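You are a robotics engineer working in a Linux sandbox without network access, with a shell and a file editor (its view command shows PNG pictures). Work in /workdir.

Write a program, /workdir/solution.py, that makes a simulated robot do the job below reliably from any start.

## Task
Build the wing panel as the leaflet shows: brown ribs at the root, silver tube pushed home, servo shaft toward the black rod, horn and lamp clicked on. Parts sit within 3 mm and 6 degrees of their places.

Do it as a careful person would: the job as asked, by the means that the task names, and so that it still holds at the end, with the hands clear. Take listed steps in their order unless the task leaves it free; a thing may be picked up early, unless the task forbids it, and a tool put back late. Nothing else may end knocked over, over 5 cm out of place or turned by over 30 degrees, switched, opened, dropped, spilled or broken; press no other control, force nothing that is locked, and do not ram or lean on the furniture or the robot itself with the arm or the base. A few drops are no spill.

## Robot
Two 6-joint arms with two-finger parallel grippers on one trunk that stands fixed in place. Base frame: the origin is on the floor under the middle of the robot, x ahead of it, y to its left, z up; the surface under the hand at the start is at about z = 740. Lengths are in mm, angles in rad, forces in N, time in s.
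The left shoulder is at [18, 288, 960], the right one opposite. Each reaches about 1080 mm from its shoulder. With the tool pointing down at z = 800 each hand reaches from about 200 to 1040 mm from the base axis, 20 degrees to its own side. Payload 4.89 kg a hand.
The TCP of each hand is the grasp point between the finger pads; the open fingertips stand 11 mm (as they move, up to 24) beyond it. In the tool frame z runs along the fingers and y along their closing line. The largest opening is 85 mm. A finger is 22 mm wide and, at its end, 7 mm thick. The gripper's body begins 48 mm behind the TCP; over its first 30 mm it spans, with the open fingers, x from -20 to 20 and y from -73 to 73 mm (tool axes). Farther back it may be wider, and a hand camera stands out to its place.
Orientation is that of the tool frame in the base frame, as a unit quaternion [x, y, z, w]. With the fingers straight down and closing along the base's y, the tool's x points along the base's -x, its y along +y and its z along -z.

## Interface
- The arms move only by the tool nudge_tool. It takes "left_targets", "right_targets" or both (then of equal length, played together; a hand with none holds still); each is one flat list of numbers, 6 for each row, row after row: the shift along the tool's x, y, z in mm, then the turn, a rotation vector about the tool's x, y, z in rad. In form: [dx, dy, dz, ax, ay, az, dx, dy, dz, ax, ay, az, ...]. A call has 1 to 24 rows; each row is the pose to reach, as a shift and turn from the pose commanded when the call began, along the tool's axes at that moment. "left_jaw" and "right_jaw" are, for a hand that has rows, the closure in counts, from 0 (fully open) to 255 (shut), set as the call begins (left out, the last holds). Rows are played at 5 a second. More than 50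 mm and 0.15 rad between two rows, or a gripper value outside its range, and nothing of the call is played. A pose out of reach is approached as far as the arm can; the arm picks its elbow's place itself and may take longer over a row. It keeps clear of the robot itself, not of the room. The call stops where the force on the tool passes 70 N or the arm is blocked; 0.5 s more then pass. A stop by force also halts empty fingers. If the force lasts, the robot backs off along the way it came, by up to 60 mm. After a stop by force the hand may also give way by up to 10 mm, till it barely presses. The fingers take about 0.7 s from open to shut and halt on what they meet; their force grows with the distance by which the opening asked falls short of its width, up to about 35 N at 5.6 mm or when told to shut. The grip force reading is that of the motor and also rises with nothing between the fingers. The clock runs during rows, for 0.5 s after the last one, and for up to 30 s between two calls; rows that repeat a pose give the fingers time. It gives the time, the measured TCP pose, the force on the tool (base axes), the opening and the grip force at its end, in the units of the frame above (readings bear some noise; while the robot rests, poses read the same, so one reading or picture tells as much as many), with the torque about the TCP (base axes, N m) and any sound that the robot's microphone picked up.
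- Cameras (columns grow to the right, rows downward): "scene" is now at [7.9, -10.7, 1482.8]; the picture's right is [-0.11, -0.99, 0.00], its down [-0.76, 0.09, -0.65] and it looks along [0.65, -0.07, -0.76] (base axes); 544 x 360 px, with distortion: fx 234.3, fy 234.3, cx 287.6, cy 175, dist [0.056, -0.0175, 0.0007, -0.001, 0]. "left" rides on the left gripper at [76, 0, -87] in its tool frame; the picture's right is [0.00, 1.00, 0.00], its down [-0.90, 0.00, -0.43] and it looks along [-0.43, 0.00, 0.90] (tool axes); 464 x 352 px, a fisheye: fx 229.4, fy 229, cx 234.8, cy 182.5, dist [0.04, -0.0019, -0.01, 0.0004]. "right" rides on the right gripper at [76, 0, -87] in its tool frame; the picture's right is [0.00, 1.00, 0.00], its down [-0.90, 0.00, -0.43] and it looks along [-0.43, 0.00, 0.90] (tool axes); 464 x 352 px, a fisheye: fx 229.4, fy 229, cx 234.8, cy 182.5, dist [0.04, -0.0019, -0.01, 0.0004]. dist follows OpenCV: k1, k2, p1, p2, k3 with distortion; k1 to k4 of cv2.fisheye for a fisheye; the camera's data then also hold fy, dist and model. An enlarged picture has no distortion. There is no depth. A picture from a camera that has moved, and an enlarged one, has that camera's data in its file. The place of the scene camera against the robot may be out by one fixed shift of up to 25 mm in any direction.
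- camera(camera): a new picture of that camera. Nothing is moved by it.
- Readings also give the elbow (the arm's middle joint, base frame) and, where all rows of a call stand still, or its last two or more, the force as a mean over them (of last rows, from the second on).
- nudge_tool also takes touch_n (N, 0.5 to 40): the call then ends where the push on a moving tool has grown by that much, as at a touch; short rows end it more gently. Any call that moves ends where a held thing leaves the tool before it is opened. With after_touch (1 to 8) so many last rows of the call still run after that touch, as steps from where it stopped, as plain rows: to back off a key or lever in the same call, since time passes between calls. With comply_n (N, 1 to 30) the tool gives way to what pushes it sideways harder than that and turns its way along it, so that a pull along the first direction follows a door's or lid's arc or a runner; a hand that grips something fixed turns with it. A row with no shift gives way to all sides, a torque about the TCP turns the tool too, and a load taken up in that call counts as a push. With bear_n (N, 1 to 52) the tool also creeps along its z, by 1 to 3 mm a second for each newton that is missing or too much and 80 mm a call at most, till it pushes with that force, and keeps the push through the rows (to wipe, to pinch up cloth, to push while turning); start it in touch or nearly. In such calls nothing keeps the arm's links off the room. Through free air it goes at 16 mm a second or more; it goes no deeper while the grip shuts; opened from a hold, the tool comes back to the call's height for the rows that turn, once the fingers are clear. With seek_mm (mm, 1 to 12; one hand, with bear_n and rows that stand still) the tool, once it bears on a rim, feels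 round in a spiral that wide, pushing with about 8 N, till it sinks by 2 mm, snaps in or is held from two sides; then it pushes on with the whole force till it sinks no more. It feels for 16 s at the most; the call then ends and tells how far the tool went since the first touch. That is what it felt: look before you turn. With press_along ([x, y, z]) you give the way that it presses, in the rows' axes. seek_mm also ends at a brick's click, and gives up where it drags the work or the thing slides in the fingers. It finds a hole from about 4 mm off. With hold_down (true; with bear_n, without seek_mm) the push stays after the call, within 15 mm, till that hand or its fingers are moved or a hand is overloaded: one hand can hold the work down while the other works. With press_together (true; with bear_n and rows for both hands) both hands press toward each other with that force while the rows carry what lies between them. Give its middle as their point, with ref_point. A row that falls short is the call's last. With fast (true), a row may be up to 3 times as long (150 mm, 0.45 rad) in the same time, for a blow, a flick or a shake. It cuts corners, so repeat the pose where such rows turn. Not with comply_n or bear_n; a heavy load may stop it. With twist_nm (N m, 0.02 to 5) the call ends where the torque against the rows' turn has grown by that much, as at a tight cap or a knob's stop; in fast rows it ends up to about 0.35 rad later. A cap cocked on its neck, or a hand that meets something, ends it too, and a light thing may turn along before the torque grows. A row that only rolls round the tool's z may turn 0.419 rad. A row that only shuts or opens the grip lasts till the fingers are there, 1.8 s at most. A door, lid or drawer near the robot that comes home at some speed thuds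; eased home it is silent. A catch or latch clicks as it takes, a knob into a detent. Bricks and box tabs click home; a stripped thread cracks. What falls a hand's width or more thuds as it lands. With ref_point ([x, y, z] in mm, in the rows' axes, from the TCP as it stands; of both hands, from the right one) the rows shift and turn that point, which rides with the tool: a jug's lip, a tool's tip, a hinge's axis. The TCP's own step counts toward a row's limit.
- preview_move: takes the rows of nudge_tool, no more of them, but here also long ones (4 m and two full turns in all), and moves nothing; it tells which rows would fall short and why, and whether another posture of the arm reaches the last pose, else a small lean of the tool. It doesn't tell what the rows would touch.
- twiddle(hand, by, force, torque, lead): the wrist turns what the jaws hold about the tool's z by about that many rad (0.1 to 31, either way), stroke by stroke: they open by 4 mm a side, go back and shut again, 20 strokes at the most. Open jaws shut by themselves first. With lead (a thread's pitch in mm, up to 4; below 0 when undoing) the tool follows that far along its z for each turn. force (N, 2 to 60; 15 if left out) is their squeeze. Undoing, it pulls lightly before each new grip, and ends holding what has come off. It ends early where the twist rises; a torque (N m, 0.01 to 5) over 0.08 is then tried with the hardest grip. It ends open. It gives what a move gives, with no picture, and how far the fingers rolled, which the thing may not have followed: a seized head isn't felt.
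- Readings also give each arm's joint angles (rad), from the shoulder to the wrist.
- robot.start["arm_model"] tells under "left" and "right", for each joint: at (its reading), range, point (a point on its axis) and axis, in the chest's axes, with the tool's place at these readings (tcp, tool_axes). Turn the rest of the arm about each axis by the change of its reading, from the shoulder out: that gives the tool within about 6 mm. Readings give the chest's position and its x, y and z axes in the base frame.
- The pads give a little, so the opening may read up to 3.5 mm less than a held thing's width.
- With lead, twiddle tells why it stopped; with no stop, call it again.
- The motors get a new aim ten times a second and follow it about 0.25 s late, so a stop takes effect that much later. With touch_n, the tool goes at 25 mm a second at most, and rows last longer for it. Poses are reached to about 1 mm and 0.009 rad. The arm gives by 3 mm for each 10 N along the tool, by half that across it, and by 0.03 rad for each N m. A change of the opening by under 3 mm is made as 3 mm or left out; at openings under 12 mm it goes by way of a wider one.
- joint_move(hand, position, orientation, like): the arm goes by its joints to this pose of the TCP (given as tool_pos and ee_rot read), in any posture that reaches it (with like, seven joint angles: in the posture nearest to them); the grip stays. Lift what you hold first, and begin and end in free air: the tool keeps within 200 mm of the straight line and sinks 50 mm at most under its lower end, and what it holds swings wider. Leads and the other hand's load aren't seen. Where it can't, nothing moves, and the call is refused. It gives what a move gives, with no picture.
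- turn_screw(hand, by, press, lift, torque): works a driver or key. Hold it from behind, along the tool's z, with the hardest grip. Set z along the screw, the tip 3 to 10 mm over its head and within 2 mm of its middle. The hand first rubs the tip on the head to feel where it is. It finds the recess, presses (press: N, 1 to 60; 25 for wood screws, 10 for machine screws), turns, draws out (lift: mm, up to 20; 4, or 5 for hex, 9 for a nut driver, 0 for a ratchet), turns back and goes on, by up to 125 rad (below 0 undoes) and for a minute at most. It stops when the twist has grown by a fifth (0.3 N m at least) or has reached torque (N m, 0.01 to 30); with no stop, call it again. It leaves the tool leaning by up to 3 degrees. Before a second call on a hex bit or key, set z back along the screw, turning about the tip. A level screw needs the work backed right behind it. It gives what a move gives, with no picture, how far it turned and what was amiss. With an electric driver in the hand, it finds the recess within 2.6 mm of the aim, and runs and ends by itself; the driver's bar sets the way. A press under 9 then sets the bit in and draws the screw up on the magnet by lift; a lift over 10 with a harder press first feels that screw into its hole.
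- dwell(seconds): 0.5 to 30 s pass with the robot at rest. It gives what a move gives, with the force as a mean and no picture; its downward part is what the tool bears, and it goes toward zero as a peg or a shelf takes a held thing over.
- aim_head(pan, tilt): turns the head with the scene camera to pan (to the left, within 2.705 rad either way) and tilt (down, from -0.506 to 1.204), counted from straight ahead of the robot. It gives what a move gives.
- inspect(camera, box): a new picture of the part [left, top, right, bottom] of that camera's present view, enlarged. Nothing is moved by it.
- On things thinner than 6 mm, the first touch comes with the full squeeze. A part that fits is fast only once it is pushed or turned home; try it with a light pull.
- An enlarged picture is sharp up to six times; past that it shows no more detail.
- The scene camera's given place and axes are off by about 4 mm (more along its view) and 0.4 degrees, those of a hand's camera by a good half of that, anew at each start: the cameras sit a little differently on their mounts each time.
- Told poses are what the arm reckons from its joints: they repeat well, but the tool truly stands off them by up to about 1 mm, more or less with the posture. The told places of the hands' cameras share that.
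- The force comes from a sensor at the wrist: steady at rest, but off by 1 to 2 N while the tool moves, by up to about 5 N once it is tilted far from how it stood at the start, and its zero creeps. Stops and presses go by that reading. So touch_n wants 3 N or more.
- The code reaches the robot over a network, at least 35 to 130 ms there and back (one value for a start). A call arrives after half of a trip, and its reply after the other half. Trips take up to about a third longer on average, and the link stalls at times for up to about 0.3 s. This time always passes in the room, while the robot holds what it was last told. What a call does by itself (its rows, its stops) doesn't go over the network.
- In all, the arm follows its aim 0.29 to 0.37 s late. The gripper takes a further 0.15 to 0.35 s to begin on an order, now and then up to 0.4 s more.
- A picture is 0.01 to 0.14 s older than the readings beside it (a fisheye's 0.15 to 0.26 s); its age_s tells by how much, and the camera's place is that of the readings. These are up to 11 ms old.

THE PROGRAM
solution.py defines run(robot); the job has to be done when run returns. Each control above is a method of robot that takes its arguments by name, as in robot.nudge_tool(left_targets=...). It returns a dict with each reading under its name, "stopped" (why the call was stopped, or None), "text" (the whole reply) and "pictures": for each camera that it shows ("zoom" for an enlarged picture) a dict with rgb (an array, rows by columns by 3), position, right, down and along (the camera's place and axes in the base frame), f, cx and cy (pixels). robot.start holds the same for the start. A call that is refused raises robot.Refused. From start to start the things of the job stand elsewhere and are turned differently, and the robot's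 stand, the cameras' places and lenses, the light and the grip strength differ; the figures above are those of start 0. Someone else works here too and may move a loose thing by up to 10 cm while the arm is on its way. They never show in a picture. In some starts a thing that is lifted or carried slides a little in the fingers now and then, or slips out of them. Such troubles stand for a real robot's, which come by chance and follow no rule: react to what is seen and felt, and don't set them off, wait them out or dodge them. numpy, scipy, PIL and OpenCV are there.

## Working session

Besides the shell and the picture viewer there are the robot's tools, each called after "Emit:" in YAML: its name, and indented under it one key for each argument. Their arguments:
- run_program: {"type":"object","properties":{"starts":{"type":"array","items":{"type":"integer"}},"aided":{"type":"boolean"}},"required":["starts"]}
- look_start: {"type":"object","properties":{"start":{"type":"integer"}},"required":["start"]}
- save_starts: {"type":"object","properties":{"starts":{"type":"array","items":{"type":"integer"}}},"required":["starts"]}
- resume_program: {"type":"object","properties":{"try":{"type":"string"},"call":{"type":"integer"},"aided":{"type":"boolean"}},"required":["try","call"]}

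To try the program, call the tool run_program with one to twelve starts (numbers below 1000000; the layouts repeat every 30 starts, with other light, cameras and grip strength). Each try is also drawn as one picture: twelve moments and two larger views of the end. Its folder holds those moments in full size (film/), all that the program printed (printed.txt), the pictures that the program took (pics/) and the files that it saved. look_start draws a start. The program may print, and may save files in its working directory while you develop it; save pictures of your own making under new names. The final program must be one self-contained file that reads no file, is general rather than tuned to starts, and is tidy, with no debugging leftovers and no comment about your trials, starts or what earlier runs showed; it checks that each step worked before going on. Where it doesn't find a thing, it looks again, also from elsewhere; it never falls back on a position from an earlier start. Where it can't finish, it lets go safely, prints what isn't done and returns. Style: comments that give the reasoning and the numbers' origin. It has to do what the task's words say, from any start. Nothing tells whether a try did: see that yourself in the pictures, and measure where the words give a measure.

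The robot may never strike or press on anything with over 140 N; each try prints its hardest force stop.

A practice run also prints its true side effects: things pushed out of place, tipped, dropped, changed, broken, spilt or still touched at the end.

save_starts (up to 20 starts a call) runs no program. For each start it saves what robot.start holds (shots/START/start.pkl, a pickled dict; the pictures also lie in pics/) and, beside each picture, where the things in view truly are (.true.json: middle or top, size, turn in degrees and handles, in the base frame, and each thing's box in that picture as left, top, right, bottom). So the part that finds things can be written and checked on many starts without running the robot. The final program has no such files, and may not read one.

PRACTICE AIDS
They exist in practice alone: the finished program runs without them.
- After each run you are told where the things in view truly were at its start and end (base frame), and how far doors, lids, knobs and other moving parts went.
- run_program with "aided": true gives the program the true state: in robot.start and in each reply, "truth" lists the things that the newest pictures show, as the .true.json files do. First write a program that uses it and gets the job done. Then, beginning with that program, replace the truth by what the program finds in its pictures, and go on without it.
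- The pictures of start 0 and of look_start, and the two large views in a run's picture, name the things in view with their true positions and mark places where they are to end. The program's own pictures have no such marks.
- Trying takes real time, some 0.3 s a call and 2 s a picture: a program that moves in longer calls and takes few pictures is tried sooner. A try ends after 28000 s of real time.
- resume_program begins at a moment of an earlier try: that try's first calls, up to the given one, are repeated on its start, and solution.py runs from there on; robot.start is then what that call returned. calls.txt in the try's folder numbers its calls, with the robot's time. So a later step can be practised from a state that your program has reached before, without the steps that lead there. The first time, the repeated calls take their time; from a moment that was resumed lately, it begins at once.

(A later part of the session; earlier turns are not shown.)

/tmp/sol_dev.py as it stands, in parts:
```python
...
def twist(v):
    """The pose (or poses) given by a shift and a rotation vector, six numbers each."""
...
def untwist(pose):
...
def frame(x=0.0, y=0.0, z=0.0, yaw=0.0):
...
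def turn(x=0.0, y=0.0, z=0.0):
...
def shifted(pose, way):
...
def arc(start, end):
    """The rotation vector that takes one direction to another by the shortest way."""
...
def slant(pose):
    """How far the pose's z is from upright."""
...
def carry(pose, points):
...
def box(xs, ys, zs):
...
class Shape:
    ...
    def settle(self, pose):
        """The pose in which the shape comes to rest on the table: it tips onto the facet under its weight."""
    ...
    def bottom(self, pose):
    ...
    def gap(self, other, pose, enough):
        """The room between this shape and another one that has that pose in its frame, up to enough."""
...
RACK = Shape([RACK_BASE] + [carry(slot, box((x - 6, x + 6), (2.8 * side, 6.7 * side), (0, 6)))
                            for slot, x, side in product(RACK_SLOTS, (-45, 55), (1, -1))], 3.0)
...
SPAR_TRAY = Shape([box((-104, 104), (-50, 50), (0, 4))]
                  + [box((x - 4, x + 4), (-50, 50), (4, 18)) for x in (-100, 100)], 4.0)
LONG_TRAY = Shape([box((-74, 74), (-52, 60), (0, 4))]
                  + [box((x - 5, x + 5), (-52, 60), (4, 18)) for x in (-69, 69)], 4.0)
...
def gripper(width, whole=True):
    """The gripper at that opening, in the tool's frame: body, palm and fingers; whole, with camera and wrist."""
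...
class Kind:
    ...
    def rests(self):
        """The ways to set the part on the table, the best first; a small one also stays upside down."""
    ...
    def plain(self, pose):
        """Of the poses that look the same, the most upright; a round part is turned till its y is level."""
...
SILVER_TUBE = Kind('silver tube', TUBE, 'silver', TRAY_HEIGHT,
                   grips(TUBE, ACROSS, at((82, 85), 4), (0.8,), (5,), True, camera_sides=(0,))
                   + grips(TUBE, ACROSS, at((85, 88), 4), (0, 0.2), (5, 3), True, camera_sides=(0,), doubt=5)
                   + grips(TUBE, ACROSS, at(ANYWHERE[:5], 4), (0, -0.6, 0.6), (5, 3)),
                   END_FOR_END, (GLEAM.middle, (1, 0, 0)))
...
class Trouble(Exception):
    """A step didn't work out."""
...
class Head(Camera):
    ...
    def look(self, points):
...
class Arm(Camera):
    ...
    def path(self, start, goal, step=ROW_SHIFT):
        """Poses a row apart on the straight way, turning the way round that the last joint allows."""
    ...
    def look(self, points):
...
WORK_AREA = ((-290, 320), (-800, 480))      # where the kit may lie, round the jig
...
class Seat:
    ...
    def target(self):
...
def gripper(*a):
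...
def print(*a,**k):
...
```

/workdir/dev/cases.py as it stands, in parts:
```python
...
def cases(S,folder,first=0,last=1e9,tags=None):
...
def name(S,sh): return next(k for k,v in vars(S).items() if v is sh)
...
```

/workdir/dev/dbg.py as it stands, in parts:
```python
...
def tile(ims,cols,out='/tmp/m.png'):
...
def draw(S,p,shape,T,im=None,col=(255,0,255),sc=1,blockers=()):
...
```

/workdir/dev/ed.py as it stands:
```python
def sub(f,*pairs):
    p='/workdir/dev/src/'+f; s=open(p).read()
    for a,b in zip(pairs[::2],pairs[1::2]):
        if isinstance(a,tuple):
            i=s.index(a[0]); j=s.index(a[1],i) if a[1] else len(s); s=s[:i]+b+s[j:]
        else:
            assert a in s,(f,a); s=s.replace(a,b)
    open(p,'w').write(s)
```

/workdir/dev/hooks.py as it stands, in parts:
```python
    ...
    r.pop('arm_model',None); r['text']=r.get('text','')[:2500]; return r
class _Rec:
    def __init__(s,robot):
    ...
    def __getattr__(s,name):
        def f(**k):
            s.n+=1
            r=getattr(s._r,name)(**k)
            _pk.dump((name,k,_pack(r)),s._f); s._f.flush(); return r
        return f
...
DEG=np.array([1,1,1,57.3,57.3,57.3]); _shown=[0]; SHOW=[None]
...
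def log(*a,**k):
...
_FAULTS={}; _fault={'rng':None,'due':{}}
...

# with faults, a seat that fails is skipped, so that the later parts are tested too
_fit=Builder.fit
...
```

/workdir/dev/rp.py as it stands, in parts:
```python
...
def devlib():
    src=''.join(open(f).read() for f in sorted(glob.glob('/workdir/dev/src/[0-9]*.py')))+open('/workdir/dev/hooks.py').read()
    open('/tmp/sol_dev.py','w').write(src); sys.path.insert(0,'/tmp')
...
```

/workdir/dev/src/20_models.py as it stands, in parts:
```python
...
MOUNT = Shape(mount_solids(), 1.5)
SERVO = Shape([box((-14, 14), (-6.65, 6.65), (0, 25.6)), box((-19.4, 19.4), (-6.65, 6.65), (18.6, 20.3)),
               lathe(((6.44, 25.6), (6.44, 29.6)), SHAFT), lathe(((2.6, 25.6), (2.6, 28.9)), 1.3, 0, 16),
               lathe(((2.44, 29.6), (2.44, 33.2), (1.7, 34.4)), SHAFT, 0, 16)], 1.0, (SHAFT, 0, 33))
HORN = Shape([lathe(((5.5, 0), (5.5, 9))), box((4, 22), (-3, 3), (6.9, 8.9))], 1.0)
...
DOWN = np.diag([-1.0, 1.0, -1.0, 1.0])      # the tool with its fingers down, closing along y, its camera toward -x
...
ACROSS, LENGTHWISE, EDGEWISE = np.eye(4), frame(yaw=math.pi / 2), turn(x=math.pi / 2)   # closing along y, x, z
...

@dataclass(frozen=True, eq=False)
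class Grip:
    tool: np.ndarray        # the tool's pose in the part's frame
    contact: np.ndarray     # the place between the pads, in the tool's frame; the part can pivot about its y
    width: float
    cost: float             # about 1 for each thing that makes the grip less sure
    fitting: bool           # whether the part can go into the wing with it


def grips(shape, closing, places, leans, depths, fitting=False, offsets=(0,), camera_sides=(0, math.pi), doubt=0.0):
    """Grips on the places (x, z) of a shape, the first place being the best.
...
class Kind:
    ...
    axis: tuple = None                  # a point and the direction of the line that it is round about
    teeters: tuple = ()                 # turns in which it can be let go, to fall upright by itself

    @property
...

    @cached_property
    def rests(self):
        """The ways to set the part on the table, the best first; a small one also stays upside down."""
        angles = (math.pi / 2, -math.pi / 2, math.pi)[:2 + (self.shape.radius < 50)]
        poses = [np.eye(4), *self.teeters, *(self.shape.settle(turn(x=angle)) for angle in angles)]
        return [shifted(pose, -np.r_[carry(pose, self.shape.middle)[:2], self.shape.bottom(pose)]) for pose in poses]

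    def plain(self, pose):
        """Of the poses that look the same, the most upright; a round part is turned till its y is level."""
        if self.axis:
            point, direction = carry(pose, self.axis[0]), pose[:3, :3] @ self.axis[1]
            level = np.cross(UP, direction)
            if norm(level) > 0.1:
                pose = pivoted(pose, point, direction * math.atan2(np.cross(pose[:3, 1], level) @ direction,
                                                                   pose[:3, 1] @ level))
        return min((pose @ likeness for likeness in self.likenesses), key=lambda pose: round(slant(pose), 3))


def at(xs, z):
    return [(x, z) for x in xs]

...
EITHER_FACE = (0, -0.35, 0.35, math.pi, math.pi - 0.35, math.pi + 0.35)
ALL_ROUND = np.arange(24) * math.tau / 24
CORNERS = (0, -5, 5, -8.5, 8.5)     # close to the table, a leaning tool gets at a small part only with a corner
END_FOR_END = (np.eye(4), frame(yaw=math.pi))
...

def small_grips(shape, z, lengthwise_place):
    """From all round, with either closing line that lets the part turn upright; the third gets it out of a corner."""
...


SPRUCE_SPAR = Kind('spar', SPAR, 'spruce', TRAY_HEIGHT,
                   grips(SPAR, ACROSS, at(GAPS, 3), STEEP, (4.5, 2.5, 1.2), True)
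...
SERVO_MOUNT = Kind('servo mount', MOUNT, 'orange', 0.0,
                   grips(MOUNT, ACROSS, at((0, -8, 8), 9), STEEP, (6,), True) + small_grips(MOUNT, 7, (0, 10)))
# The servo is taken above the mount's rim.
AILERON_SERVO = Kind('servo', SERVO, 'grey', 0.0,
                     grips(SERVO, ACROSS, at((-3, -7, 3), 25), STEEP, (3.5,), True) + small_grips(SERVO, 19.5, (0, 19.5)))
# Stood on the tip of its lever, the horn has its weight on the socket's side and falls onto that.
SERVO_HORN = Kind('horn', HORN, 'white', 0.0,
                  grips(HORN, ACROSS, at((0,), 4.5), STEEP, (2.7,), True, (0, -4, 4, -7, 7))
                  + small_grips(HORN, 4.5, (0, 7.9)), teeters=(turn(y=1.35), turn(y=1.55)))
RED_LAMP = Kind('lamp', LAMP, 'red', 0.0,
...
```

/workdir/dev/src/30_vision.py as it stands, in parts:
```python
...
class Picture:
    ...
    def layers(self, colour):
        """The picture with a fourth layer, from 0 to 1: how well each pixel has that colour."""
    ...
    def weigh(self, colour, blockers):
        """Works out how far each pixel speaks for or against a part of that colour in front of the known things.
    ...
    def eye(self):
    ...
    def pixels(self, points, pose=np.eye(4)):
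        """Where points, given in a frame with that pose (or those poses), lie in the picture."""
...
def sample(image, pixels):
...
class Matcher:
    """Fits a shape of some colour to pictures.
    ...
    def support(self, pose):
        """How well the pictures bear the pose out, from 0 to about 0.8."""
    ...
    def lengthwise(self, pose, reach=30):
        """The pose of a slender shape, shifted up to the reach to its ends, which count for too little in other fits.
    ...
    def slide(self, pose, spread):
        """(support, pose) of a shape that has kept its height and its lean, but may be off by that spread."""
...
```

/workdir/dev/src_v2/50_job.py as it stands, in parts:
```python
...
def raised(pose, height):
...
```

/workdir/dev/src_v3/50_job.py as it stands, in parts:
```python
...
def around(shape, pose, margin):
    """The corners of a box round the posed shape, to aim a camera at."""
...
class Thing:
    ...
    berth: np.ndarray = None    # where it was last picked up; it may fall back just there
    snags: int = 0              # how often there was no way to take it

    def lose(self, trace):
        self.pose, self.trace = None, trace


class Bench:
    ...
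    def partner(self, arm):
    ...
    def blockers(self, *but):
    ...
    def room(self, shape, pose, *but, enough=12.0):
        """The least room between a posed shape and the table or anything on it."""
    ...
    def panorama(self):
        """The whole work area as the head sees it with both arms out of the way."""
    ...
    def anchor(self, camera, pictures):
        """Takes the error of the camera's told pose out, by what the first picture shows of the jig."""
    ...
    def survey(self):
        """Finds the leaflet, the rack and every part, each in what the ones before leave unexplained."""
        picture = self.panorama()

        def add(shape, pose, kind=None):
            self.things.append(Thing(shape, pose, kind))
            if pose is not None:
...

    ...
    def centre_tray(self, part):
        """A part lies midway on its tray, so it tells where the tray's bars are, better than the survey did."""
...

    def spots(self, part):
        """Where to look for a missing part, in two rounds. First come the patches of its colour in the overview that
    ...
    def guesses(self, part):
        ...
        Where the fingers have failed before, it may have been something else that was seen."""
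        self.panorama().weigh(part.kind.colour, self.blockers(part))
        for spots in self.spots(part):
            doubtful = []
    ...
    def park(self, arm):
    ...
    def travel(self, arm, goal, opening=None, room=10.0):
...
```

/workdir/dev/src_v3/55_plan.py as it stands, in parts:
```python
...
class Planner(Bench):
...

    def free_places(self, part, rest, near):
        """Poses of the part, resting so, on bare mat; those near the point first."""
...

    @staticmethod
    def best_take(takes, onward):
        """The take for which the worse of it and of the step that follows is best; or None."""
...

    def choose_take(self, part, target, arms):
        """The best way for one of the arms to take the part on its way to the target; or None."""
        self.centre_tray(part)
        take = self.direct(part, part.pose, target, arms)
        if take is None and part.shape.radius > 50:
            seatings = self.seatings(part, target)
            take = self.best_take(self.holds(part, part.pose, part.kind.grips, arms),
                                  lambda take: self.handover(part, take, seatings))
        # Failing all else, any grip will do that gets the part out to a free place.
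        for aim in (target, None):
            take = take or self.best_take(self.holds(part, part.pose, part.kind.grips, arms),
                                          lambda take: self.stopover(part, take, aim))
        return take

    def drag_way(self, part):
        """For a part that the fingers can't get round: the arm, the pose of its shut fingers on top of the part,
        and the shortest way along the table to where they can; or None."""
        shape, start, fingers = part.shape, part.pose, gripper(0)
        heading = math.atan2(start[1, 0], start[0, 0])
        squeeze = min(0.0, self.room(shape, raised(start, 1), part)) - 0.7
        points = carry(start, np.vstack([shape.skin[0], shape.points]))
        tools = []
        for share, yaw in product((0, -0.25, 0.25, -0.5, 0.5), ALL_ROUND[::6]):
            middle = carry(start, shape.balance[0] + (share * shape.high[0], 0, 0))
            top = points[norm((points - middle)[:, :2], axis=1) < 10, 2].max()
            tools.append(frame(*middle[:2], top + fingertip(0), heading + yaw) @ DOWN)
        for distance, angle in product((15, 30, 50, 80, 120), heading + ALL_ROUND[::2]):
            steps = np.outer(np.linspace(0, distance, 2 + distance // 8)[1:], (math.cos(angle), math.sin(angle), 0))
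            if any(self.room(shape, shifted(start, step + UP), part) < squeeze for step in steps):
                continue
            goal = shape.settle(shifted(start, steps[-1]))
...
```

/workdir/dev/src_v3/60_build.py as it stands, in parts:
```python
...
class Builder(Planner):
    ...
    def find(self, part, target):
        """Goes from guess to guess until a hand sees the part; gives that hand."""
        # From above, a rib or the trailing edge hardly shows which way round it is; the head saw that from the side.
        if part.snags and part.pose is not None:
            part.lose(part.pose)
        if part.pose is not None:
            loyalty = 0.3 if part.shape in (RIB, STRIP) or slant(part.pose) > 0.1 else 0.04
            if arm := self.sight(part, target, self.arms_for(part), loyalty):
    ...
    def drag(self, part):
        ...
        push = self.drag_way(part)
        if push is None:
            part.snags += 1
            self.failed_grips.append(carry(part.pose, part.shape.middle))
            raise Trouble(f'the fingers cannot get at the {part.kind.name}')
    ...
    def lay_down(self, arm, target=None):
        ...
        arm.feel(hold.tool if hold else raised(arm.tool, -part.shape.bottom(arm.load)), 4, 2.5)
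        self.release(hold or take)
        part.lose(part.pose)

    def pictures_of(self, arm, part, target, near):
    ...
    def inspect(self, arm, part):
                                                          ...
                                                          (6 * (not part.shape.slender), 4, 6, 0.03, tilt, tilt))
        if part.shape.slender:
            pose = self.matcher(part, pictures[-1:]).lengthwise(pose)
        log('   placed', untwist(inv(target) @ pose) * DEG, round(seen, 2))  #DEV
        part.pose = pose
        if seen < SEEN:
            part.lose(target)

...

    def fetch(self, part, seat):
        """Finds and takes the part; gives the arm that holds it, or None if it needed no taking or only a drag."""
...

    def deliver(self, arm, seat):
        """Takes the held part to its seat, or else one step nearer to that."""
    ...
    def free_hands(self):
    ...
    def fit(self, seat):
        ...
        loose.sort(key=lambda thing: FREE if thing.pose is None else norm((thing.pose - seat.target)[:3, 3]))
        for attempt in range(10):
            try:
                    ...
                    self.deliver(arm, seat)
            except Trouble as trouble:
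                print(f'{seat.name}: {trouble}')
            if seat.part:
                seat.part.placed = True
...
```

```bash
cd /workdir && cat > /tmp/t1.py <<'E'
import sys; sys.path.insert(0,'/workdir/dev')
from cases import *
S=devlib(); S.log=lambda *a,**k:None
ims=[]
for folder,calls in (('runs/025_start7',(228,312,368,451)),('runs/025_start11',(894,)),('runs/025_start2',(200,))):
    cs=list(cases(S,folder,0,max(calls)+200,tags=('discover',)))
    for c in calls:
        tag,pictures,items,extra=min(cs,key=lambda x:abs(x[1][-1].call-c))
        p=pictures[0]; bl=items[0][2]
        for sh,T,_ in bl:
            if sh in (S.RACK,S.SPAR_TRAY,S.LONG_TRAY) and (sh is S.RACK or c in(228,894,200)):
                others=[b for b in bl if b[0] is not sh and not (sh is S.RACK and b[0] is S.RIB)]
                m=S.Matcher([p],sh,'brown',others)
                seen,P=m.slide(T,40); seen,P=m.slide(P,4)
                print(folder,p.call,name(S,sh),round(m.support(T),2),round(seen,2),(S.untwist(S.inv(T)@P)*S.DEG)[[0,1,5]])
                im=draw(S,p,sh,P,None,(255,0,255),1,others); cc=p.pixels([sh.middle],P)[0]
                ims.append(cv2.getRectSubPix(im,(280,200),tuple(map(float,cc))))
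tile(ims,4)
E
python /tmp/t1.py
```

```text
runs/025_start7 220 RACK 0.39 0.4 [ 0.03 -0.92 -0.17]
runs/025_start7 220 SPAR_TRAY 0.39 0.42 [ 0.51 -1.32 -0.08]
runs/025_start7 220 LONG_TRAY 0.3 0.32 [-3.17  0.04  0.05]
runs/025_start7 304 RACK 0.15 0.37 [-23.08  -1.75  -6.85]
runs/025_start7 360 RACK 0.13 0.37 [-32.77  -1.3   -8.66]
runs/025_start7 443 RACK 0.12 0.38 [-37.87 -19.69  -3.49]
runs/025_start11 886 RACK 0.36 0.37 [ 0.07  1.01 -0.19]
runs/025_start11 886 SPAR_TRAY 0.42 0.45 [-0.52  1.4   0.03]
runs/025_start11 886 LONG_TRAY 0.29 0.31 [-2.08 -1.85 -1.42]
runs/025_start2 204 RACK 0.39 0.39 [ 0.39 -0.06  0.04]
runs/025_start2 204 SPAR_TRAY 0.38 0.41 [-0.62  1.33 -0.01]
runs/025_start2 204 LONG_TRAY 0.3 0.3 [-4.12 -1.14 -0.46]
```

View /tmp/m.png

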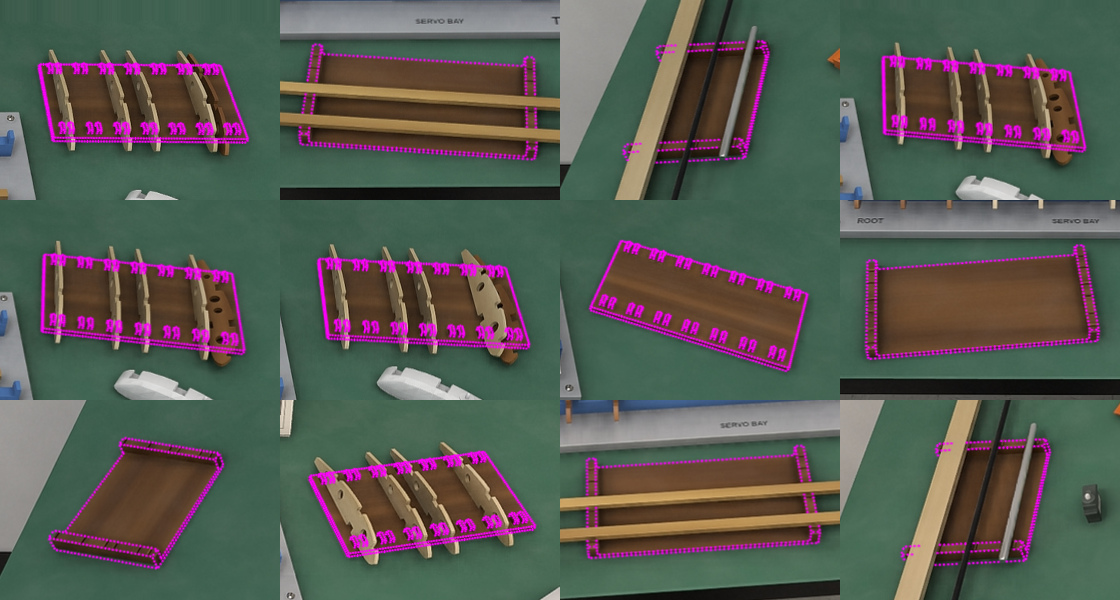

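```bash
cd /workdir && python - <<'E'
import sys; sys.path.insert(0,'dev')
from ed import sub
sub('50_job.py',
"""    snags: int = 0              # how often there was no way to take it
""",
"""    snags: int = 0              # how often there was no way to take it
    unsure: bool = False        # whether it may have rolled or fallen over since its pose was seen
""",
"        self.pose, self.trace = None, trace\n",
"        self.pose, self.trace, self.unsure = None, trace, False\n",
"""    def spots(self, part):""",
"""    def follow_holders(self):
        \"\"\"Finds the rack and the trays anew if a mishap has shifted them; what lies on them has gone along.\"\"\"
        for holder in self.others():
            if holder.shape in (RACK, SPAR_TRAY, LONG_TRAY):
                load = [thing for thing in self.others() if thing.kind and not thing.placed
                        and holder.shape.gap(thing.shape, inv(holder.pose) @ thing.pose, 2) < 2]
                matcher = Matcher([self.overview], holder.shape, 'brown', self.blockers(holder, *load))
                seen, pose = matcher.slide(holder.pose, 45)
                if seen > matcher.support(holder.pose) + 0.08:
                    shift = pose @ inv(holder.pose)
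                    log('   holder moved', untwist(inv(holder.pose) @ pose) * DEG, round(seen, 2))  #DEV
                    for thing in (holder, *load):
                        thing.pose = shift @ thing.pose

    def spots(self, part):""",
"""        self.panorama().weigh(part.kind.colour, self.blockers(part))
""",
"""        self.panorama()
        self.follow_holders()
        self.overview.weigh(part.kind.colour, self.blockers(part))
""")
sub('55_plan.py',
("    def choose_take(self","    def drag_way"),
"""    def choose_take(self, part, target, arms):
        \"\"\"The best way for one of the arms to take the part on its way to the target, or aside if there is none;
        or None.\"\"\"
        self.centre_tray(part)

        def best(onward):
            return self.best_take(self.holds(part, part.pose, part.kind.grips, arms), onward)

        take = None
        if target is not None:
            take = self.direct(part, part.pose, target, arms)
            if take is None and part.shape.radius > 50:
                seatings = self.seatings(part, target)
                take = best(lambda take: self.handover(part, take, seatings))
            take = take or best(lambda take: self.stopover(part, take, target))
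        # Failing all else, any grip will do that gets the part out to a free place.
        return take or best(lambda take: self.stopover(part, take))

    def obstacle(self, part, target):
        \"\"\"A loose neighbour that is all that keeps the fingers from the part, and can be set aside; or None.\"\"\"
        for other in self.others(part):
            if other.kind and not other.placed and part.shape.gap(other.shape, inv(part.pose) @ other.pose, 25) < 25:
                pose, other.pose = other.pose, None
                take = self.choose_take(part, target, self.arms)
                other.pose = pose
                if take and self.choose_take(other, None, self.arms):
                    return other
        return None

""")
sub('60_build.py',
"""        # From above, a rib or the trailing edge hardly shows which way round it is; the head saw that from the side.
        if part.snags and part.pose is not None:
            part.lose(part.pose)
        if part.pose is not None:
""",
"""        if part.unsure:
            part.lose(part.pose)
        if part.pose is not None:
            # From above, a rib or the trailing edge hardly shows which way round it is; the head saw that.
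""",
"""        if push is None:
            part.snags += 1
            self.failed_grips""",
"""        if push is None:
            self.failed_grips""",
"""        self.release(hold or take)
        part.lose(part.pose)
""",
"""        self.release(hold or take)
        part.unsure = True
""",
"""        if part.shape.slender:
            pose = self.matcher(part, pictures[-1:]).lengthwise(pose)
        log('   placed'""",
"""        if part.shape.slender:
            self.park(arm)
            pictures = [self.head.look(around(part.shape, target, 40))]
            self.anchor(self.head, pictures)
            pose = self.matcher(part, pictures).lengthwise(pose, 70)
        log('   placed'""",
("    def fetch(self, part, seat):","    def deliver(self"),
"""    def pick_up(self, part, target, arm):
        \"\"\"Takes the part that the arm has sighted; gives the arm that then holds it, or None if neither gets at it.\"\"\"
        take = self.choose_take(part, target, [arm])
        if take is None and self.choose_take(part, target, [self.partner(arm)]):
            arm = self.sight(part, target, [self.partner(arm)], 0.3)
            if arm is None:
                raise Trouble(f'the {part.kind.name} is not where it was seen')
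            take = self.choose_take(part, target, [arm])
        if take is None:
            return None
        self.travel(arm, self.standoff(take, 15), take.opening, 5)
        self.grasp(part, take)
        self.clear_out(arm)
        return arm

    def make_room(self, part, target):
        \"\"\"Frees a part that the fingers can't get at, by setting a neighbour aside or else by dragging it.\"\"\"
        other = self.obstacle(part, target)
        log('   make room', other and (other.kind.name, other.pose[:3, 3]))  #DEV
        arm = other and self.pick_up(other, None, self.find(other, None))
        if arm:
            self.lay_down(arm)
        else:
            self.drag(part)

""",
("        for attempt in range(10):","            except Trouble as trouble:\n                print(f'{seat.name}: {trouble}')\n            if seat.part"),
"""        for attempt in range(12):
            try:
                if attempt:
                    self.free_hands()
                part = min(loose, key=lambda thing: thing.snags)
                arm = self.find(part, seat.target)
                if self.at_home(part, seat) and not seat.clicks:
                    seat.part = part
                elif arm := self.pick_up(part, seat.target, arm):
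                    self.deliver(arm, seat)
                else:
                    # A part that is hemmed in may come free as the others of its kind are used.
                    part.snags, part.unsure = part.snags + 1, True
                    if all(thing.snags for thing in loose):
                        self.make_room(part, seat.target)
""")
s=open('dev/hooks.py').read()
s=s.replace("""            s.n+=1
            r=getattr(s._r,name)(**k)""","""            s.n+=1
            if s.n>_LIMIT[0]:
                _LIMIT[0]=10**9; raise _Enough()
            r=getattr(s._r,name)(**k)""")
s=s.replace("class _Rec:","class _Enough(Exception): pass\n_LIMIT=[10**9]\nclass _Rec:")
s=s[:s.index("# with faults, a seat that fails")]+'''# a seat gets so many calls; the run ends at the first seat that fails before the small parts
_fit=Builder.fit
def _bounded(self,seat):
    if seat.base and not seat.base.part: return
    _LIMIT[0]=self.link.robot.n+_FAULTS.get('limit',330)
    try: _fit(self,seat)
    except (Trouble,_Enough) as t:
        print('FAILED',seat.name,t or 'out of calls')
        if seat.kind.shape.radius>50 and seat.kind is not SILVER_TUBE: raise Trouble('given up')
        _LIMIT[0]=10**9; self.free_hands()
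    finally: _LIMIT[0]=10**9
Builder.fit=_bounded
'''
open('dev/hooks.py','w').write(s)
E
cat > /tmp/t2.py <<'E'
import sys,time; sys.path.insert(0,'/workdir/dev')
from rp import *
from dataclasses import replace
S=devlib(); S.log=lambda *a,**k:None
import glob
folder='runs/023_start5'
states=sorted(int(f.split('_')[-1][:-4]) for f in glob.glob(folder+'/state_*.pkl'))
rng=np.random.default_rng(0)
for k,nm in ((-1,'horn'),(-2,'lamp'),(-3,'servo'),(-4,'servo mount')):
    b=load(S,folder,states[k]); seat=next(s for s in b.seats if s.name==nm); part=next(t for t in b.things if t.kind is seat.kind)
    sh=part.shape; rests={}
    for R in S.Rotation.random(200,random_state=1):
        T=np.eye(4); T[:3,:3]=R.as_matrix(); T=sh.settle(T); T=part.kind.plain(T) if nm=='lamp' else T
        key=tuple((T[2,:3]*3).round().astype(int)); rests.setdefault(key,[0,T])[0]+=1
    for key,(n,T) in rests.items():
        if n<3: continue
        out=[]
        for yaw in (0,2,4):
            c=S.carry(T,sh.middle); part.pose=S.frame(*part.pose[:2,3]*0+(-10,130),0,yaw)@S.frame(-c[0],-c[1])@T
            if b.room(sh,S.raised(part.pose,15),part)<12: part.pose=S.frame(-150,-560)@part.pose
            t=time.time(); route=''
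            for step in range(4):
                take=b.choose_take(part,seat.target,b.arms)
                if not take: route+='X'; break
                if b.seating(part,take,seat.target): route+='S'; break
                h=b.stopover(part,take,seat.target) or b.stopover(part,take)
                route+='%d>'%np.degrees(S.slant(h.pose)); part.pose=sh.settle(h.pose)
            out.append(route+' %.0fs'%(time.time()-t))
        print(nm,T[2,:3].round(2),n,out)
E
python /tmp/t2.py
```

```text
horn [-0.11 -0.99  0.  ] 52 ['89>89>89>89> 2s', '89>89>89>89> 2s', '89>89>89>89> 2s']
horn [-0.  0.  1.] 55 ['S 0s', 'S 0s', 'S 0s']
horn [-0.  0. -1.] 52 ['X 0s', '88>S 0s', '180>180>180>180> 1s']
horn [-0.11  0.99  0.  ] 31 ['90>90>90>90> 2s', '90>90>90>90> 2s', '90>90>90>90> 2s']
horn [0.99 0.13 0.  ] 8 ['90>90>90>90> 2s', 'X 1s', '90>90>90>90> 2s']
lamp [-0.9  -0.   -0.43] 68 ['90>90>90>90> 8s', '90>0>S 13s', '90>90>90>90> 9s']
lamp [-1. -0. -0.] 110 ['90>90>90>90> 7s', '90>90>90>90> 7s', '0>S 4s']
lamp [-0.  0.  1.] 22 ['S 1s', 'S 0s', 'S 1s']
servo [-0. -1.  0.] 73 ['0>S 1s', '0>S 1s', '0>S 1s']
servo [-0.  0.  1.] 21 ['S 0s', 'S 0s', 'S 0s']
servo [ 0.85  0.   -0.53] 3 ['90>90>0>S 5s', '90>0>S 3s', '155>155>155>155> 6s']
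servo [-0.41 -0.   -0.91] 14 ['155>155>155>155> 5s', '155>155>155>155> 4s', '155>155>155>155> 4s']
servo [0. 1. 0.] 57 ['0>S 1s', '90>0>S 2s', '0>S 1s']
servo [-0.96 -0.    0.28] 12 ['0>S 1s', '0>S 2s', '0>S 2s']
servo [0.96 0.   0.28] 20 ['0>S 1s', '0>S 2s', '0>S 2s']
servo mount [-0.05 -0.   -1.  ] 62 ['177>177>177>177> 2s', '177>177>177>177> 2s', '177>177>177>177> 3s']
servo mount [-0. -1. -0.] 37 ['0>S 2s', '0>S 4s', '0>S 1s']
servo mount [-0.  0.  1.] 76 ['S 0s', 'S 0s', 'S 0s']
servo mount [0. 1. 0.] 24 ['0>S 2s', '0>S 2s', '0>S 3s']
```

```bash
cd /workdir && cat > /tmp/t3.py <<'E'
import sys,time; sys.path.insert(0,'/workdir/dev')
from rp import *
S=devlib(); S.log=lambda *a,**k:None
for kind,T in ((S.SERVO_HORN,S.turn(x=1.57)),(S.SERVO_HORN,S.turn(x=3.14)),(S.RED_LAMP,S.turn(y=1.57)),(S.RED_LAMP,S.turn(y=2.0)),(S.SERVO_MOUNT,S.turn(x=3.14)),(S.AILERON_SERVO,S.turn(y=2.7))):
    T=kind.shape.settle(T); print(kind.name,T[2,:3].round(2)); rows={}
    for lk in kind.likenesses[:1]:
      for g in kind.grips:
        tool=T@lk@g.tool; lean=S.slant(tool@S.DOWN); gr=S.gripper(round(g.width)); b=gr.bottom(tool)
        if lean<S.STEEPEST and b>-1.5:
            for r in kind.rests:
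                if S.slant(r)>S.slant(T)-0.5: continue
                t2=r@g.tool; l2=S.slant(t2@S.DOWN); fall=1.5-gr.bottom(t2)
                if l2<1.2: rows.setdefault((int(np.degrees(S.slant(r))),round(g.width),int(np.degrees(lean)),int(np.degrees(l2))),[]).append((round(b,1),round(fall,1)))
    for k,v in rows.items(): print('   ',k,sorted(v,key=lambda x:x[1])[:5])
E
python /tmp/t3.py
```

```text
horn [-0.11  0.99 -0.  ]
    (0, 28, 30, 59) [(-1.4, 11.8), (-1.4, 39.3)]
horn [ 0. -0. -1.]
    (88, 11, 29, 61) [(-0.8, -5.1), (0.9, -2.1), (-1.1, -0.9), (-0.8, 24.8), (0.9, 27.8)]
    (77, 11, 44, 57) [(0.8, -1.5), (-0.8, -0.3), (0.8, 20.5), (-0.8, 21.7)]
    (88, 11, 44, 46) [(0.8, -4.5), (0.8, -4.5), (-0.8, -2.9), (-0.8, -2.9)]
lamp [-0.99  0.13 -0.  ]
    (0, 13, 30, 59) [(0.4, 10.1), (-0.7, 10.7), (2.1, 13.1), (1.1, 13.7), (0.4, 37.4)]
    (0, 13, 45, 45) [(-0.6, 7.9), (-0.6, 7.9), (-1.5, 8.7), (-1.5, 8.7), (1.8, 10.3)]
lamp [-0.9  -0.12 -0.43]
servo mount [-0.05 -0.   -1.  ]
servo [-0.41  0.   -0.91]
```

```bash
cd /workdir && python - <<'E'
import sys; sys.path.insert(0,'dev')
from ed import sub
sub('20_models.py',
"""    teeters: tuple = ()                 # turns in which it can be let go, to fall upright by itself
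""","",
("    @cached_property\n    def rests(self):","    def plain(self"),
"""    @cached_property
    def releases(self):
        \"\"\"The ways to let the part go on the table, as (the slant at which it comes to rest, the angle by which it
        topples till then, its pose); the most upright first.

        A small part can be let go tilted, if it would tip onto the same side from 0.17 rad more or less.\"\"\"
        shape, found = self.shape, []
        if shape.radius > 50:
            poses = [np.eye(4), *(shape.settle(turn(x=angle)) for angle in (math.pi / 2, -math.pi / 2))]
        else:
            poses = [turn(*axis * angle) for axis, angle in product(np.eye(3)[:2], FINELY_ROUND)
                     if np.ptp([slant(shape.settle(turn(*axis * (angle + off)))) for off in (-0.17, 0, 0.17)]) < 0.2]
        for pose in poses:
            rest = shape.settle(pose)
            pose = shifted(pose, -np.r_[carry(pose, shape.middle)[:2], shape.bottom(pose)])
            found += [(round(slant(rest), 1), norm(arc(pose[2, :3], rest[2, :3])), pose @ likeness)
                      for likeness in self.likenesses]
        return sorted(found, key=lambda release: release[:2])

""",
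"ALL_ROUND = np.arange(24) * math.tau / 24\n",
"FINELY_ROUND = np.arange(48) * math.tau / 48\nALL_ROUND = FINELY_ROUND[::2]\n",
("def small_grips(shape","SPRUCE_SPAR = "),
"""def small_grips(shape, z, lengthwise_z, skews=(0,)):
    \"\"\"From all round, with either closing line that lets the part turn upright; the third gets it out of a corner.\"\"\"
    found = grips(shape, ACROSS, [(0, z)], FINELY_ROUND, (5, 2.7), offsets=CORNERS)
    for skew in skews:
        found += grips(shape, frame(yaw=skew) @ LENGTHWISE, [(0, lengthwise_z)], ALL_ROUND, (5, 2.7), offsets=CORNERS)
    return found + grips(shape, EDGEWISE, [(0, shape.middle[2])], ALL_ROUND, (5, 2.7, 1), offsets=CORNERS[:3], doubt=1)


""",
"small_grips(MOUNT, 7, (0, 10))","small_grips(MOUNT, 7, 10)",
"small_grips(SERVO, 19.5, (0, 19.5))","small_grips(SERVO, 19.5, 19.5)",
"# Stood on the tip of its lever, the horn has its weight on the socket's side and falls onto that.\n",
"# On its side, the horn lies askew by 0.11 rad, since its lever is narrower than its hub.\n",
"small_grips(HORN, 4.5, (0, 7.9)), teeters=(turn(y=1.35), turn(y=1.55)))","small_grips(HORN, 4.5, 7.9, (-0.11, 0.11)))",
)
sub('55_plan.py',
("    def free_places(self","    @staticmethod\n    def best_take"),
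"""    def free_places(self, part, pose, near, margin):
        \"\"\"Poses of the part, turned so, with that margin of bare mat round it; those near the point first.\"\"\"
        corners = carry(pose, part.shape.corners)
        footprint = box(*np.linspace(corners.min(0) - margin, corners.max(0) + margin, 7).T[:2], (0,))
        spots = box(*(range(low, high, 30) for low, high in WORK_AREA), (0,))
        spots = spots[np.argsort(norm(spots - near, axis=1))]
        places = twist([(*spot, 0, 0, yaw) for spot in spots for yaw in ALL_ROUND[::3]])
        bare = sample(self.overview.layers('mat'), self.overview.pixels(footprint, places))[..., 3].min(1) > 0.3
        return (place for place in places[bare] @ pose if self.room(part.shape, raised(place, 15), part) >= 12)

    def stopover(self, part, take, target=None):
        \"\"\"The hold with which the part, so taken, is let go on a free place; or None.

        With a target, the part must come to lie more upright there, or else be fit to go straight to the target.\"\"\"
        here = carry(take.pose, part.shape.middle)
        near = (here if target is None else (here + target[:3, 3]) / 2) * (1, 1, 0)
        most = math.inf if target is None else max(slant(take.pose) - 0.5, 0)
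        for rest, topple, pose in part.kind.releases:
            if rest > most or -pose[2, :3] @ take.grip.tool[:3, 2] < math.cos(STEEPEST):
                continue
            # Where the fingers reach below the part, it is let fall the last few mm.
            fall = max(0.0, 1.5 - gripper(round(take.grip.width)).bottom(pose @ take.grip.tool))
            if fall > 11:
                continue
            for place in islice(self.free_places(part, pose, near, 20 + topple * part.shape.radius), 60):
                hold = next(self.holds(part, raised(place, fall), [take.grip], [take.arm]), None)
                if hold and (target is None or rest or self.direct(part, part.shape.settle(place), target, self.arms)):
                    return replace(hold, cost=hold.cost + fall / 3 + 2 * topple + 2 * rest)
        return None

""")
E
sed -i "s/route+='%d>'%np.degrees(S.slant(h.pose)); part.pose=sh.settle(h.pose)/part.pose=sh.settle(h.pose); route+='(%d,%d,f%d)%d>%d '%(np.degrees(S.slant(take.tool@S.DOWN)),np.degrees(S.slant(h.tool@S.DOWN)),sh.bottom(h.pose),np.degrees(S.slant(h.pose)),np.degrees(S.slant(part.pose)))/" /tmp/t2.py; time python /tmp/t2.py
```

```text
Still running in the background as job /tmp/bash_jobs.1000/627ecbc5ddb0 (pid 7316).
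```

```bash
cat /tmp/bash_jobs.1000/627ecbc5ddb0/stdout; kill -- -7316; cd /workdir; cat > /tmp/t4.py <<'E'
import sys,time; sys.path.insert(0,'/workdir/dev')
t=time.time()
from rp import *
S=devlib(); S.log=lambda *a,**k:None
print('import',time.time()-t)
for k in (S.SERVO_HORN,S.RED_LAMP,S.AILERON_SERVO,S.SERVO_MOUNT):
    t=time.time(); r=k.releases; print(k.name,len(k.grips),len(r),time.time()-t,sorted({x[0] for x in r}))
import glob,cProfile,pstats,signal
folder='runs/023_start5'
states=sorted(int(f.split('_')[-1][:-4]) for f in glob.glob(folder+'/state_*.pkl'))
b=load(S,folder,states[-1]); seat=b.seats[-1]; part=next(t for t in b.things if t.kind is seat.kind)
part.pose=S.frame(-10,130)@part.shape.settle(S.turn(x=1.57))
def h(*a): raise TimeoutError
signal.signal(signal.SIGALRM,h); signal.alarm(25)
pr=cProfile.Profile(); pr.enable()
try: print(b.choose_take(part,seat.target,b.arms) is not None)
except TimeoutError: pass
pr.disable(); pstats.Stats(pr).sort_stats('cumtime').print_stats(12)
E
python /tmp/t4.py 2>&1 | cut -c1-150 | grep -v '^$'
```

```text
import 1.5113441944122314
horn 2402 78 0.23523831367492676 [0.0, 1.6, 3.1]
lamp 510 744 0.24408984184265137 [0.0, 1.6, 2.0]
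servo 1902 73 0.22638320922851562 [0.0, 1.3, 1.6, 2.1, 2.7]
servo mount 1902 78 0.22748613357543945 [0.0, 1.6, 3.1]
True
         1717929 function calls (1717920 primitive calls) in 1.442 seconds
   Ordered by: cumulative time
   List reduced from 200 to 12 due to restriction <12>
   ncalls  tottime  percall  cumtime  percall filename:lineno(function)
        1    0.000    0.000    1.442    1.442 /tmp/sol_dev.py:1714(choose_take)
      3/2    0.000    0.000    1.442    0.721 /tmp/sol_dev.py:1698(best_take)
        1    0.000    0.000    1.441    1.441 /tmp/sol_dev.py:1719(best)
       92    0.011    0.000    1.354    0.015 /tmp/sol_dev.py:1585(holds)
      207    0.004    0.000    1.185    0.006 /tmp/sol_dev.py:1611(finger_room)
      937    0.038    0.000    0.908    0.001 /tmp/sol_dev.py:1306(room)
       23    0.000    0.000    0.854    0.037 /tmp/sol_dev.py:1728(<lambda>)
       23    0.002    0.000    0.854    0.037 /tmp/sol_dev.py:1678(stopover)
    21490    0.192    0.000    0.755    0.000 /tmp/sol_dev.py:188(gap)
       62    0.000    0.000    0.617    0.010 {built-in method builtins.next}
      952    0.001    0.000    0.301    0.000 /tmp/sol_dev.py:2292(gripper)
        8    0.000    0.000    0.301    0.038 /tmp/sol_dev.py:339(gripper)
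```

```bash
cd /workdir; cp /tmp/t2.py dev/routes.py; python - <<'E'
s=open('/workdir/dev/routes.py').read()
s=s.replace("rng=np.random.default_rng(0)","import signal\ndef h_(*a): raise TimeoutError\nsignal.signal(signal.SIGALRM,h_)")
s=s.replace("                take=b.choose_take(part,seat.target,b.arms)\n","                signal.alarm(15)\n                try: take=b.choose_take(part,seat.target,b.arms)\n                except TimeoutError: route+='TIMEOUT'; break\n                finally: signal.alarm(0)\n")
open('/workdir/dev/routes.py','w').write(s)
E
timeout 500 python -u dev/routes.py
```

```text
horn [-0.11 -0.99  0.  ] 52 ['(15,45,f5)30>0 S 3s', '(15,45,f5)30>0 S 2s', '(15,45,f5)30>0 S 2s']
horn [-0.  0.  1.] 55 ['S 0s', 'S 0s', 'S 0s']
horn [-0.  0. -1.] 52 ['X 0s', '(44,52,f0)82>0 S 2s', '(0,0,f0)180>180 (37,52,f7)89>0 S 1s']
horn [-0.11  0.99  0.  ] 31 ['(15,45,f5)29>0 S 2s', '(15,45,f5)29>0 S 3s', '(15,45,f5)29>0 S 2s']
horn [0.99 0.13 0.  ] 8 ['TIMEOUT 15s', '(7,52,f0)37>0 S 5s', 'TIMEOUT 15s']
lamp [-0.9  -0.   -0.43] 68 ['(10,15,f0)89>90 (45,37,f9)7>0 S 15s', 'TIMEOUT 15s', '(40,52,f10)22>0 S 4s']
lamp [-1. -0. -0.] 110 ['(30,44,f10)15>0 S 9s', '(30,44,f10)15>0 S 10s', '(15,52,f3)22>0 S 15s']
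lamp [-0.  0.  1.] 22 ['S 0s', 'S 0s', 'S 0s']
servo [-0. -1.  0.] 73 ['(44,45,f0)0>0 S 2s', '(44,45,f0)0>0 S 1s', '(44,45,f0)0>0 S 1s']
servo [-0.  0.  1.] 21 ['S 0s', 'S 0s', 'S 0s']
servo [ 0.85  0.   -0.53] 3 ['TIMEOUT 15s', '(31,14,f0)75>73 (36,37,f0)0>0 S 12s', 'TIMEOUT 15s']
servo [-0.41 -0.   -0.91] 14 ['TIMEOUT 15s', 'TIMEOUT 15s', 'TIMEOUT 15s']
servo [0. 1. 0.] 57 ['(44,45,f0)0>0 S 1s', '(0,0,f0)89>90 (45,45,f0)0>0 S 4s', '(29,52,f0)7>0 S 1s']
servo [-0.96 -0.    0.28] 12 ['(36,37,f0)0>0 S 6s', '(36,37,f0)0>0 S 10s', '(36,37,f0)0>0 S 8s']
servo [0.96 0.   0.28] 20 ['(36,37,f0)0>0 S 8s', '(36,37,f0)0>0 S 11s', '(36,37,f0)0>0 S 9s']
servo mount [-0.05 -0.   -1.  ] 62 ['(49,52,f0)75>0 S 2s', '(49,52,f0)75>0 S 3s', '(47,44,f0)90>0 S 2s']
servo mount [-0. -1. -0.] 37 ['TIMEOUT 15s', 'TIMEOUT 15s', '(15,52,f0)22>0 S 6s']
servo mount [-0.  0.  1.] 76 ['S 0s', 'S 0s', 'S 0s']
servo mount [0. 1. 0.] 24 ['TIMEOUT 15s', 'TIMEOUT 15s', 'TIMEOUT 15s']
```

```bash
cd /workdir && python - <<'E'
import sys; sys.path.insert(0,'dev')
from ed import sub
sub('20_models.py',
("    @cached_property\n    def releases(self):","        shape, found = self.shape, []"),
"""    @cached_property
    def releases(self):
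        \"\"\"The ways to let the part go on the table; the more upright it ends and the less it topples, the better.

        A small part can be let go tilted, if it would tip onto the same side from 0.17 rad more or less.\"\"\"
""",
("            pose = shifted(pose, -np.r_[carry(pose, shape.middle)[:2], shape.bottom(pose)])","    def plain(self"),
"""            topple = norm(arc(pose[2, :3], rest[2, :3]))
            pose = shifted(pose, -np.r_[carry(pose, shape.middle)[:2], shape.bottom(pose)])
            found += [Release(pose @ likeness, round(slant(rest), 1), topple, 2 * (slant(rest) + topple))
                      for likeness in self.likenesses]
        return found

""",
"""@dataclass(frozen=True, eq=False)
class Kind:""",
"""@dataclass(frozen=True, eq=False)
class Release:
    pose: np.ndarray        # of the part as it is let go, over the origin
    rest: float             # the slant at which it comes to lie
    topple: float           # the angle by which it tips till then
    cost: float


@dataclass(frozen=True, eq=False)
class Kind:""")
sub('55_plan.py',
("    def free_places(self","    @staticmethod\n    def best_take"),
"""    @staticmethod
    def releases(part, take, target=None):
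        \"\"\"The ways to let go of the part, so taken, the best first. With a target, it must end more upright.\"\"\"
        found, grip = [], take.grip
        steepest = math.inf if target is None else max(slant(take.pose) - 0.5, 0)
        for release in part.kind.releases:
            if release.rest <= steepest and -release.pose[2, :3] @ grip.tool[:3, 2] > math.cos(STEEPEST):
                # Where the gripper reaches below the part, that is let fall the last few mm.
                tool = release.pose @ grip.tool
                fall = max(0.0, 1.5 - gripper(round(grip.width)).bottom(tool))
                if fall < 11:
                    found.append(replace(release, pose=raised(release.pose, fall),
                                         cost=release.cost + grip.cost + 4 * slant(tool @ DOWN) + fall / 3))
        return sorted(found, key=lambda release: release.cost)

    def free_places(self, part, release, near):
        \"\"\"Poses of the part, let go so, with bare mat round it; those near the point first.\"\"\"
        corners, margin = carry(release.pose, part.shape.corners), 20 + release.topple * part.shape.radius
        footprint = box(*np.linspace(corners.min(0) - margin, corners.max(0) + margin, 7).T[:2], (0,))
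        spots = box(*(range(low, high, 30) for low, high in WORK_AREA), (0,))
        spots = spots[np.argsort(norm(spots - near, axis=1))]
        places = twist([(*spot, 0, 0, yaw) for spot in spots for yaw in ALL_ROUND[::3]])
        bare = sample(self.overview.layers('mat'), self.overview.pixels(footprint, places))[..., 3].min(1) > 0.3
        return (pose for pose in places[bare] @ release.pose if self.room(part.shape, raised(pose, 15), part) >= 12)

    def stopover(self, part, take, target=None):
        \"\"\"The hold with which the part, so taken, is let go on a free place; or None.

        If it stands upright there, it must be fit to go straight to the target.\"\"\"
        here = carry(take.pose, part.shape.middle)
        near = (here if target is None else (here + target[:3, 3]) / 2) * (1, 1, 0)
        for release in self.releases(part, take, target)[:4]:
            for pose in islice(self.free_places(part, release, near), 200):
                hold = next(self.holds(part, pose, [take.grip], [take.arm]), None)
                if hold and (target is None or release.rest
                             or self.direct(part, part.shape.settle(pose), target, self.arms)):
                    return hold
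        return None

""",
"            take = take or best(lambda take: self.stopover(part, take, target))\n",
"            take = take or best(lambda take: next(iter(self.releases(part, take, target)), None))\n",
"        return take or best(lambda take: self.stopover(part, take))\n",
"        return take or best(lambda take: next(iter(self.releases(part, take)), None))\n")
E
timeout 500 python -u dev/routes.py
```

```text
horn [-0.11 -0.99  0.  ] 52 ['(45,15,f0)30>0 S 1s', '(45,15,f0)30>0 S 1s', '(30,30,f4)30>0 S 1s']
horn [-0.  0.  1.] 55 ['S 0s', 'S 0s', 'S 0s']
horn [-0.  0. -1.] 52 ['X 0s', '(52,37,f0)89>0 S 0s', '(0,0,f0)180>180 (44,29,f7)105>90 (7,44,f0)45>0 S 1s']
horn [-0.11  0.99  0.  ] 31 ['(45,15,f0)29>0 S 1s', '(45,15,f0)29>0 S 1s', '(30,30,f4)29>0 S 1s']
horn [0.99 0.13 0.  ] 8 ['(7,44,f0)45>0 S 1s', '(7,44,f0)45>0 S 1s', '(7,0,f0)90>90 (7,44,f0)45>0 S 2s']
lamp [-0.9  -0.   -0.43] 68 ['(4,0,f0)119>115 (41,52,f7)22>0 S 6s', '(55,37,f5)22>0 S 3s', '(40,52,f10)22>0 S 2s']
lamp [-1. -0. -0.] 110 ['(30,37,f7)22>0 S 2s', '(30,37,f7)22>0 S 2s', '(45,22,f3)22>0 S 1s']
lamp [-0.  0.  1.] 22 ['S 0s', 'S 0s', 'S 0s']
servo [-0. -1.  0.] 73 ['(44,29,f0)15>0 S 1s', '(44,29,f0)15>0 S 1s', '(29,44,f0)15>0 S 1s']
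servo [-0.  0.  1.] 21 ['S 0s', 'S 0s', 'S 0s']
servo [ 0.85  0.   -0.53] 3 ['(39,0,f0)82>73 (28,14,f0)30>0 S 2s', '(31,0,f0)90>73 (28,14,f0)30>0 S 1s', '(31,0,f0)90>73 (28,14,f0)30>0 S 1s']
servo [-0.41 -0.   -0.91] 14 ['(35,30,f0)89>73 (28,14,f0)29>0 S 3s', '(50,15,f0)89>73 (28,14,f0)29>0 S 3s', '(50,15,f0)89>73 (28,14,f0)29>0 S 2s']
servo [0. 1. 0.] 57 ['(44,30,f0)15>0 S 1s', '(0,0,f0)89>90 (30,44,f0)15>0 S 2s', '(29,44,f0)15>0 S 1s']
servo [-0.96 -0.    0.28] 12 ['(28,14,f0)29>0 S 1s', '(28,14,f0)29>0 S 1s', '(28,14,f0)29>0 S 1s']
servo [0.96 0.   0.28] 20 ['(28,14,f0)30>0 S 0s', '(28,14,f0)30>0 S 1s', '(28,14,f0)30>0 S 1s']
servo mount [-0.05 -0.   -1.  ] 62 ['(55,37,f0)90>0 S 1s', '(55,37,f0)90>0 S 1s', '(47,0,f0)135>177 (2,0,f0)180>177 (47,44,f0)90>0 S 5s']
servo mount [-0. -1. -0.] 37 ['(30,14,f0)45>0 S 1s', '(30,14,f0)45>0 S 1s', '(30,14,f0)45>0 S 1s']
servo mount [-0.  0.  1.] 76 ['S 0s', 'S 0s', 'S 0s']
servo mount [0. 1. 0.] 24 ['(29,14,f0)45>0 S 1s', '(14,29,f0)45>0 S 1s', '(29,14,f0)45>0 S 1s']
```

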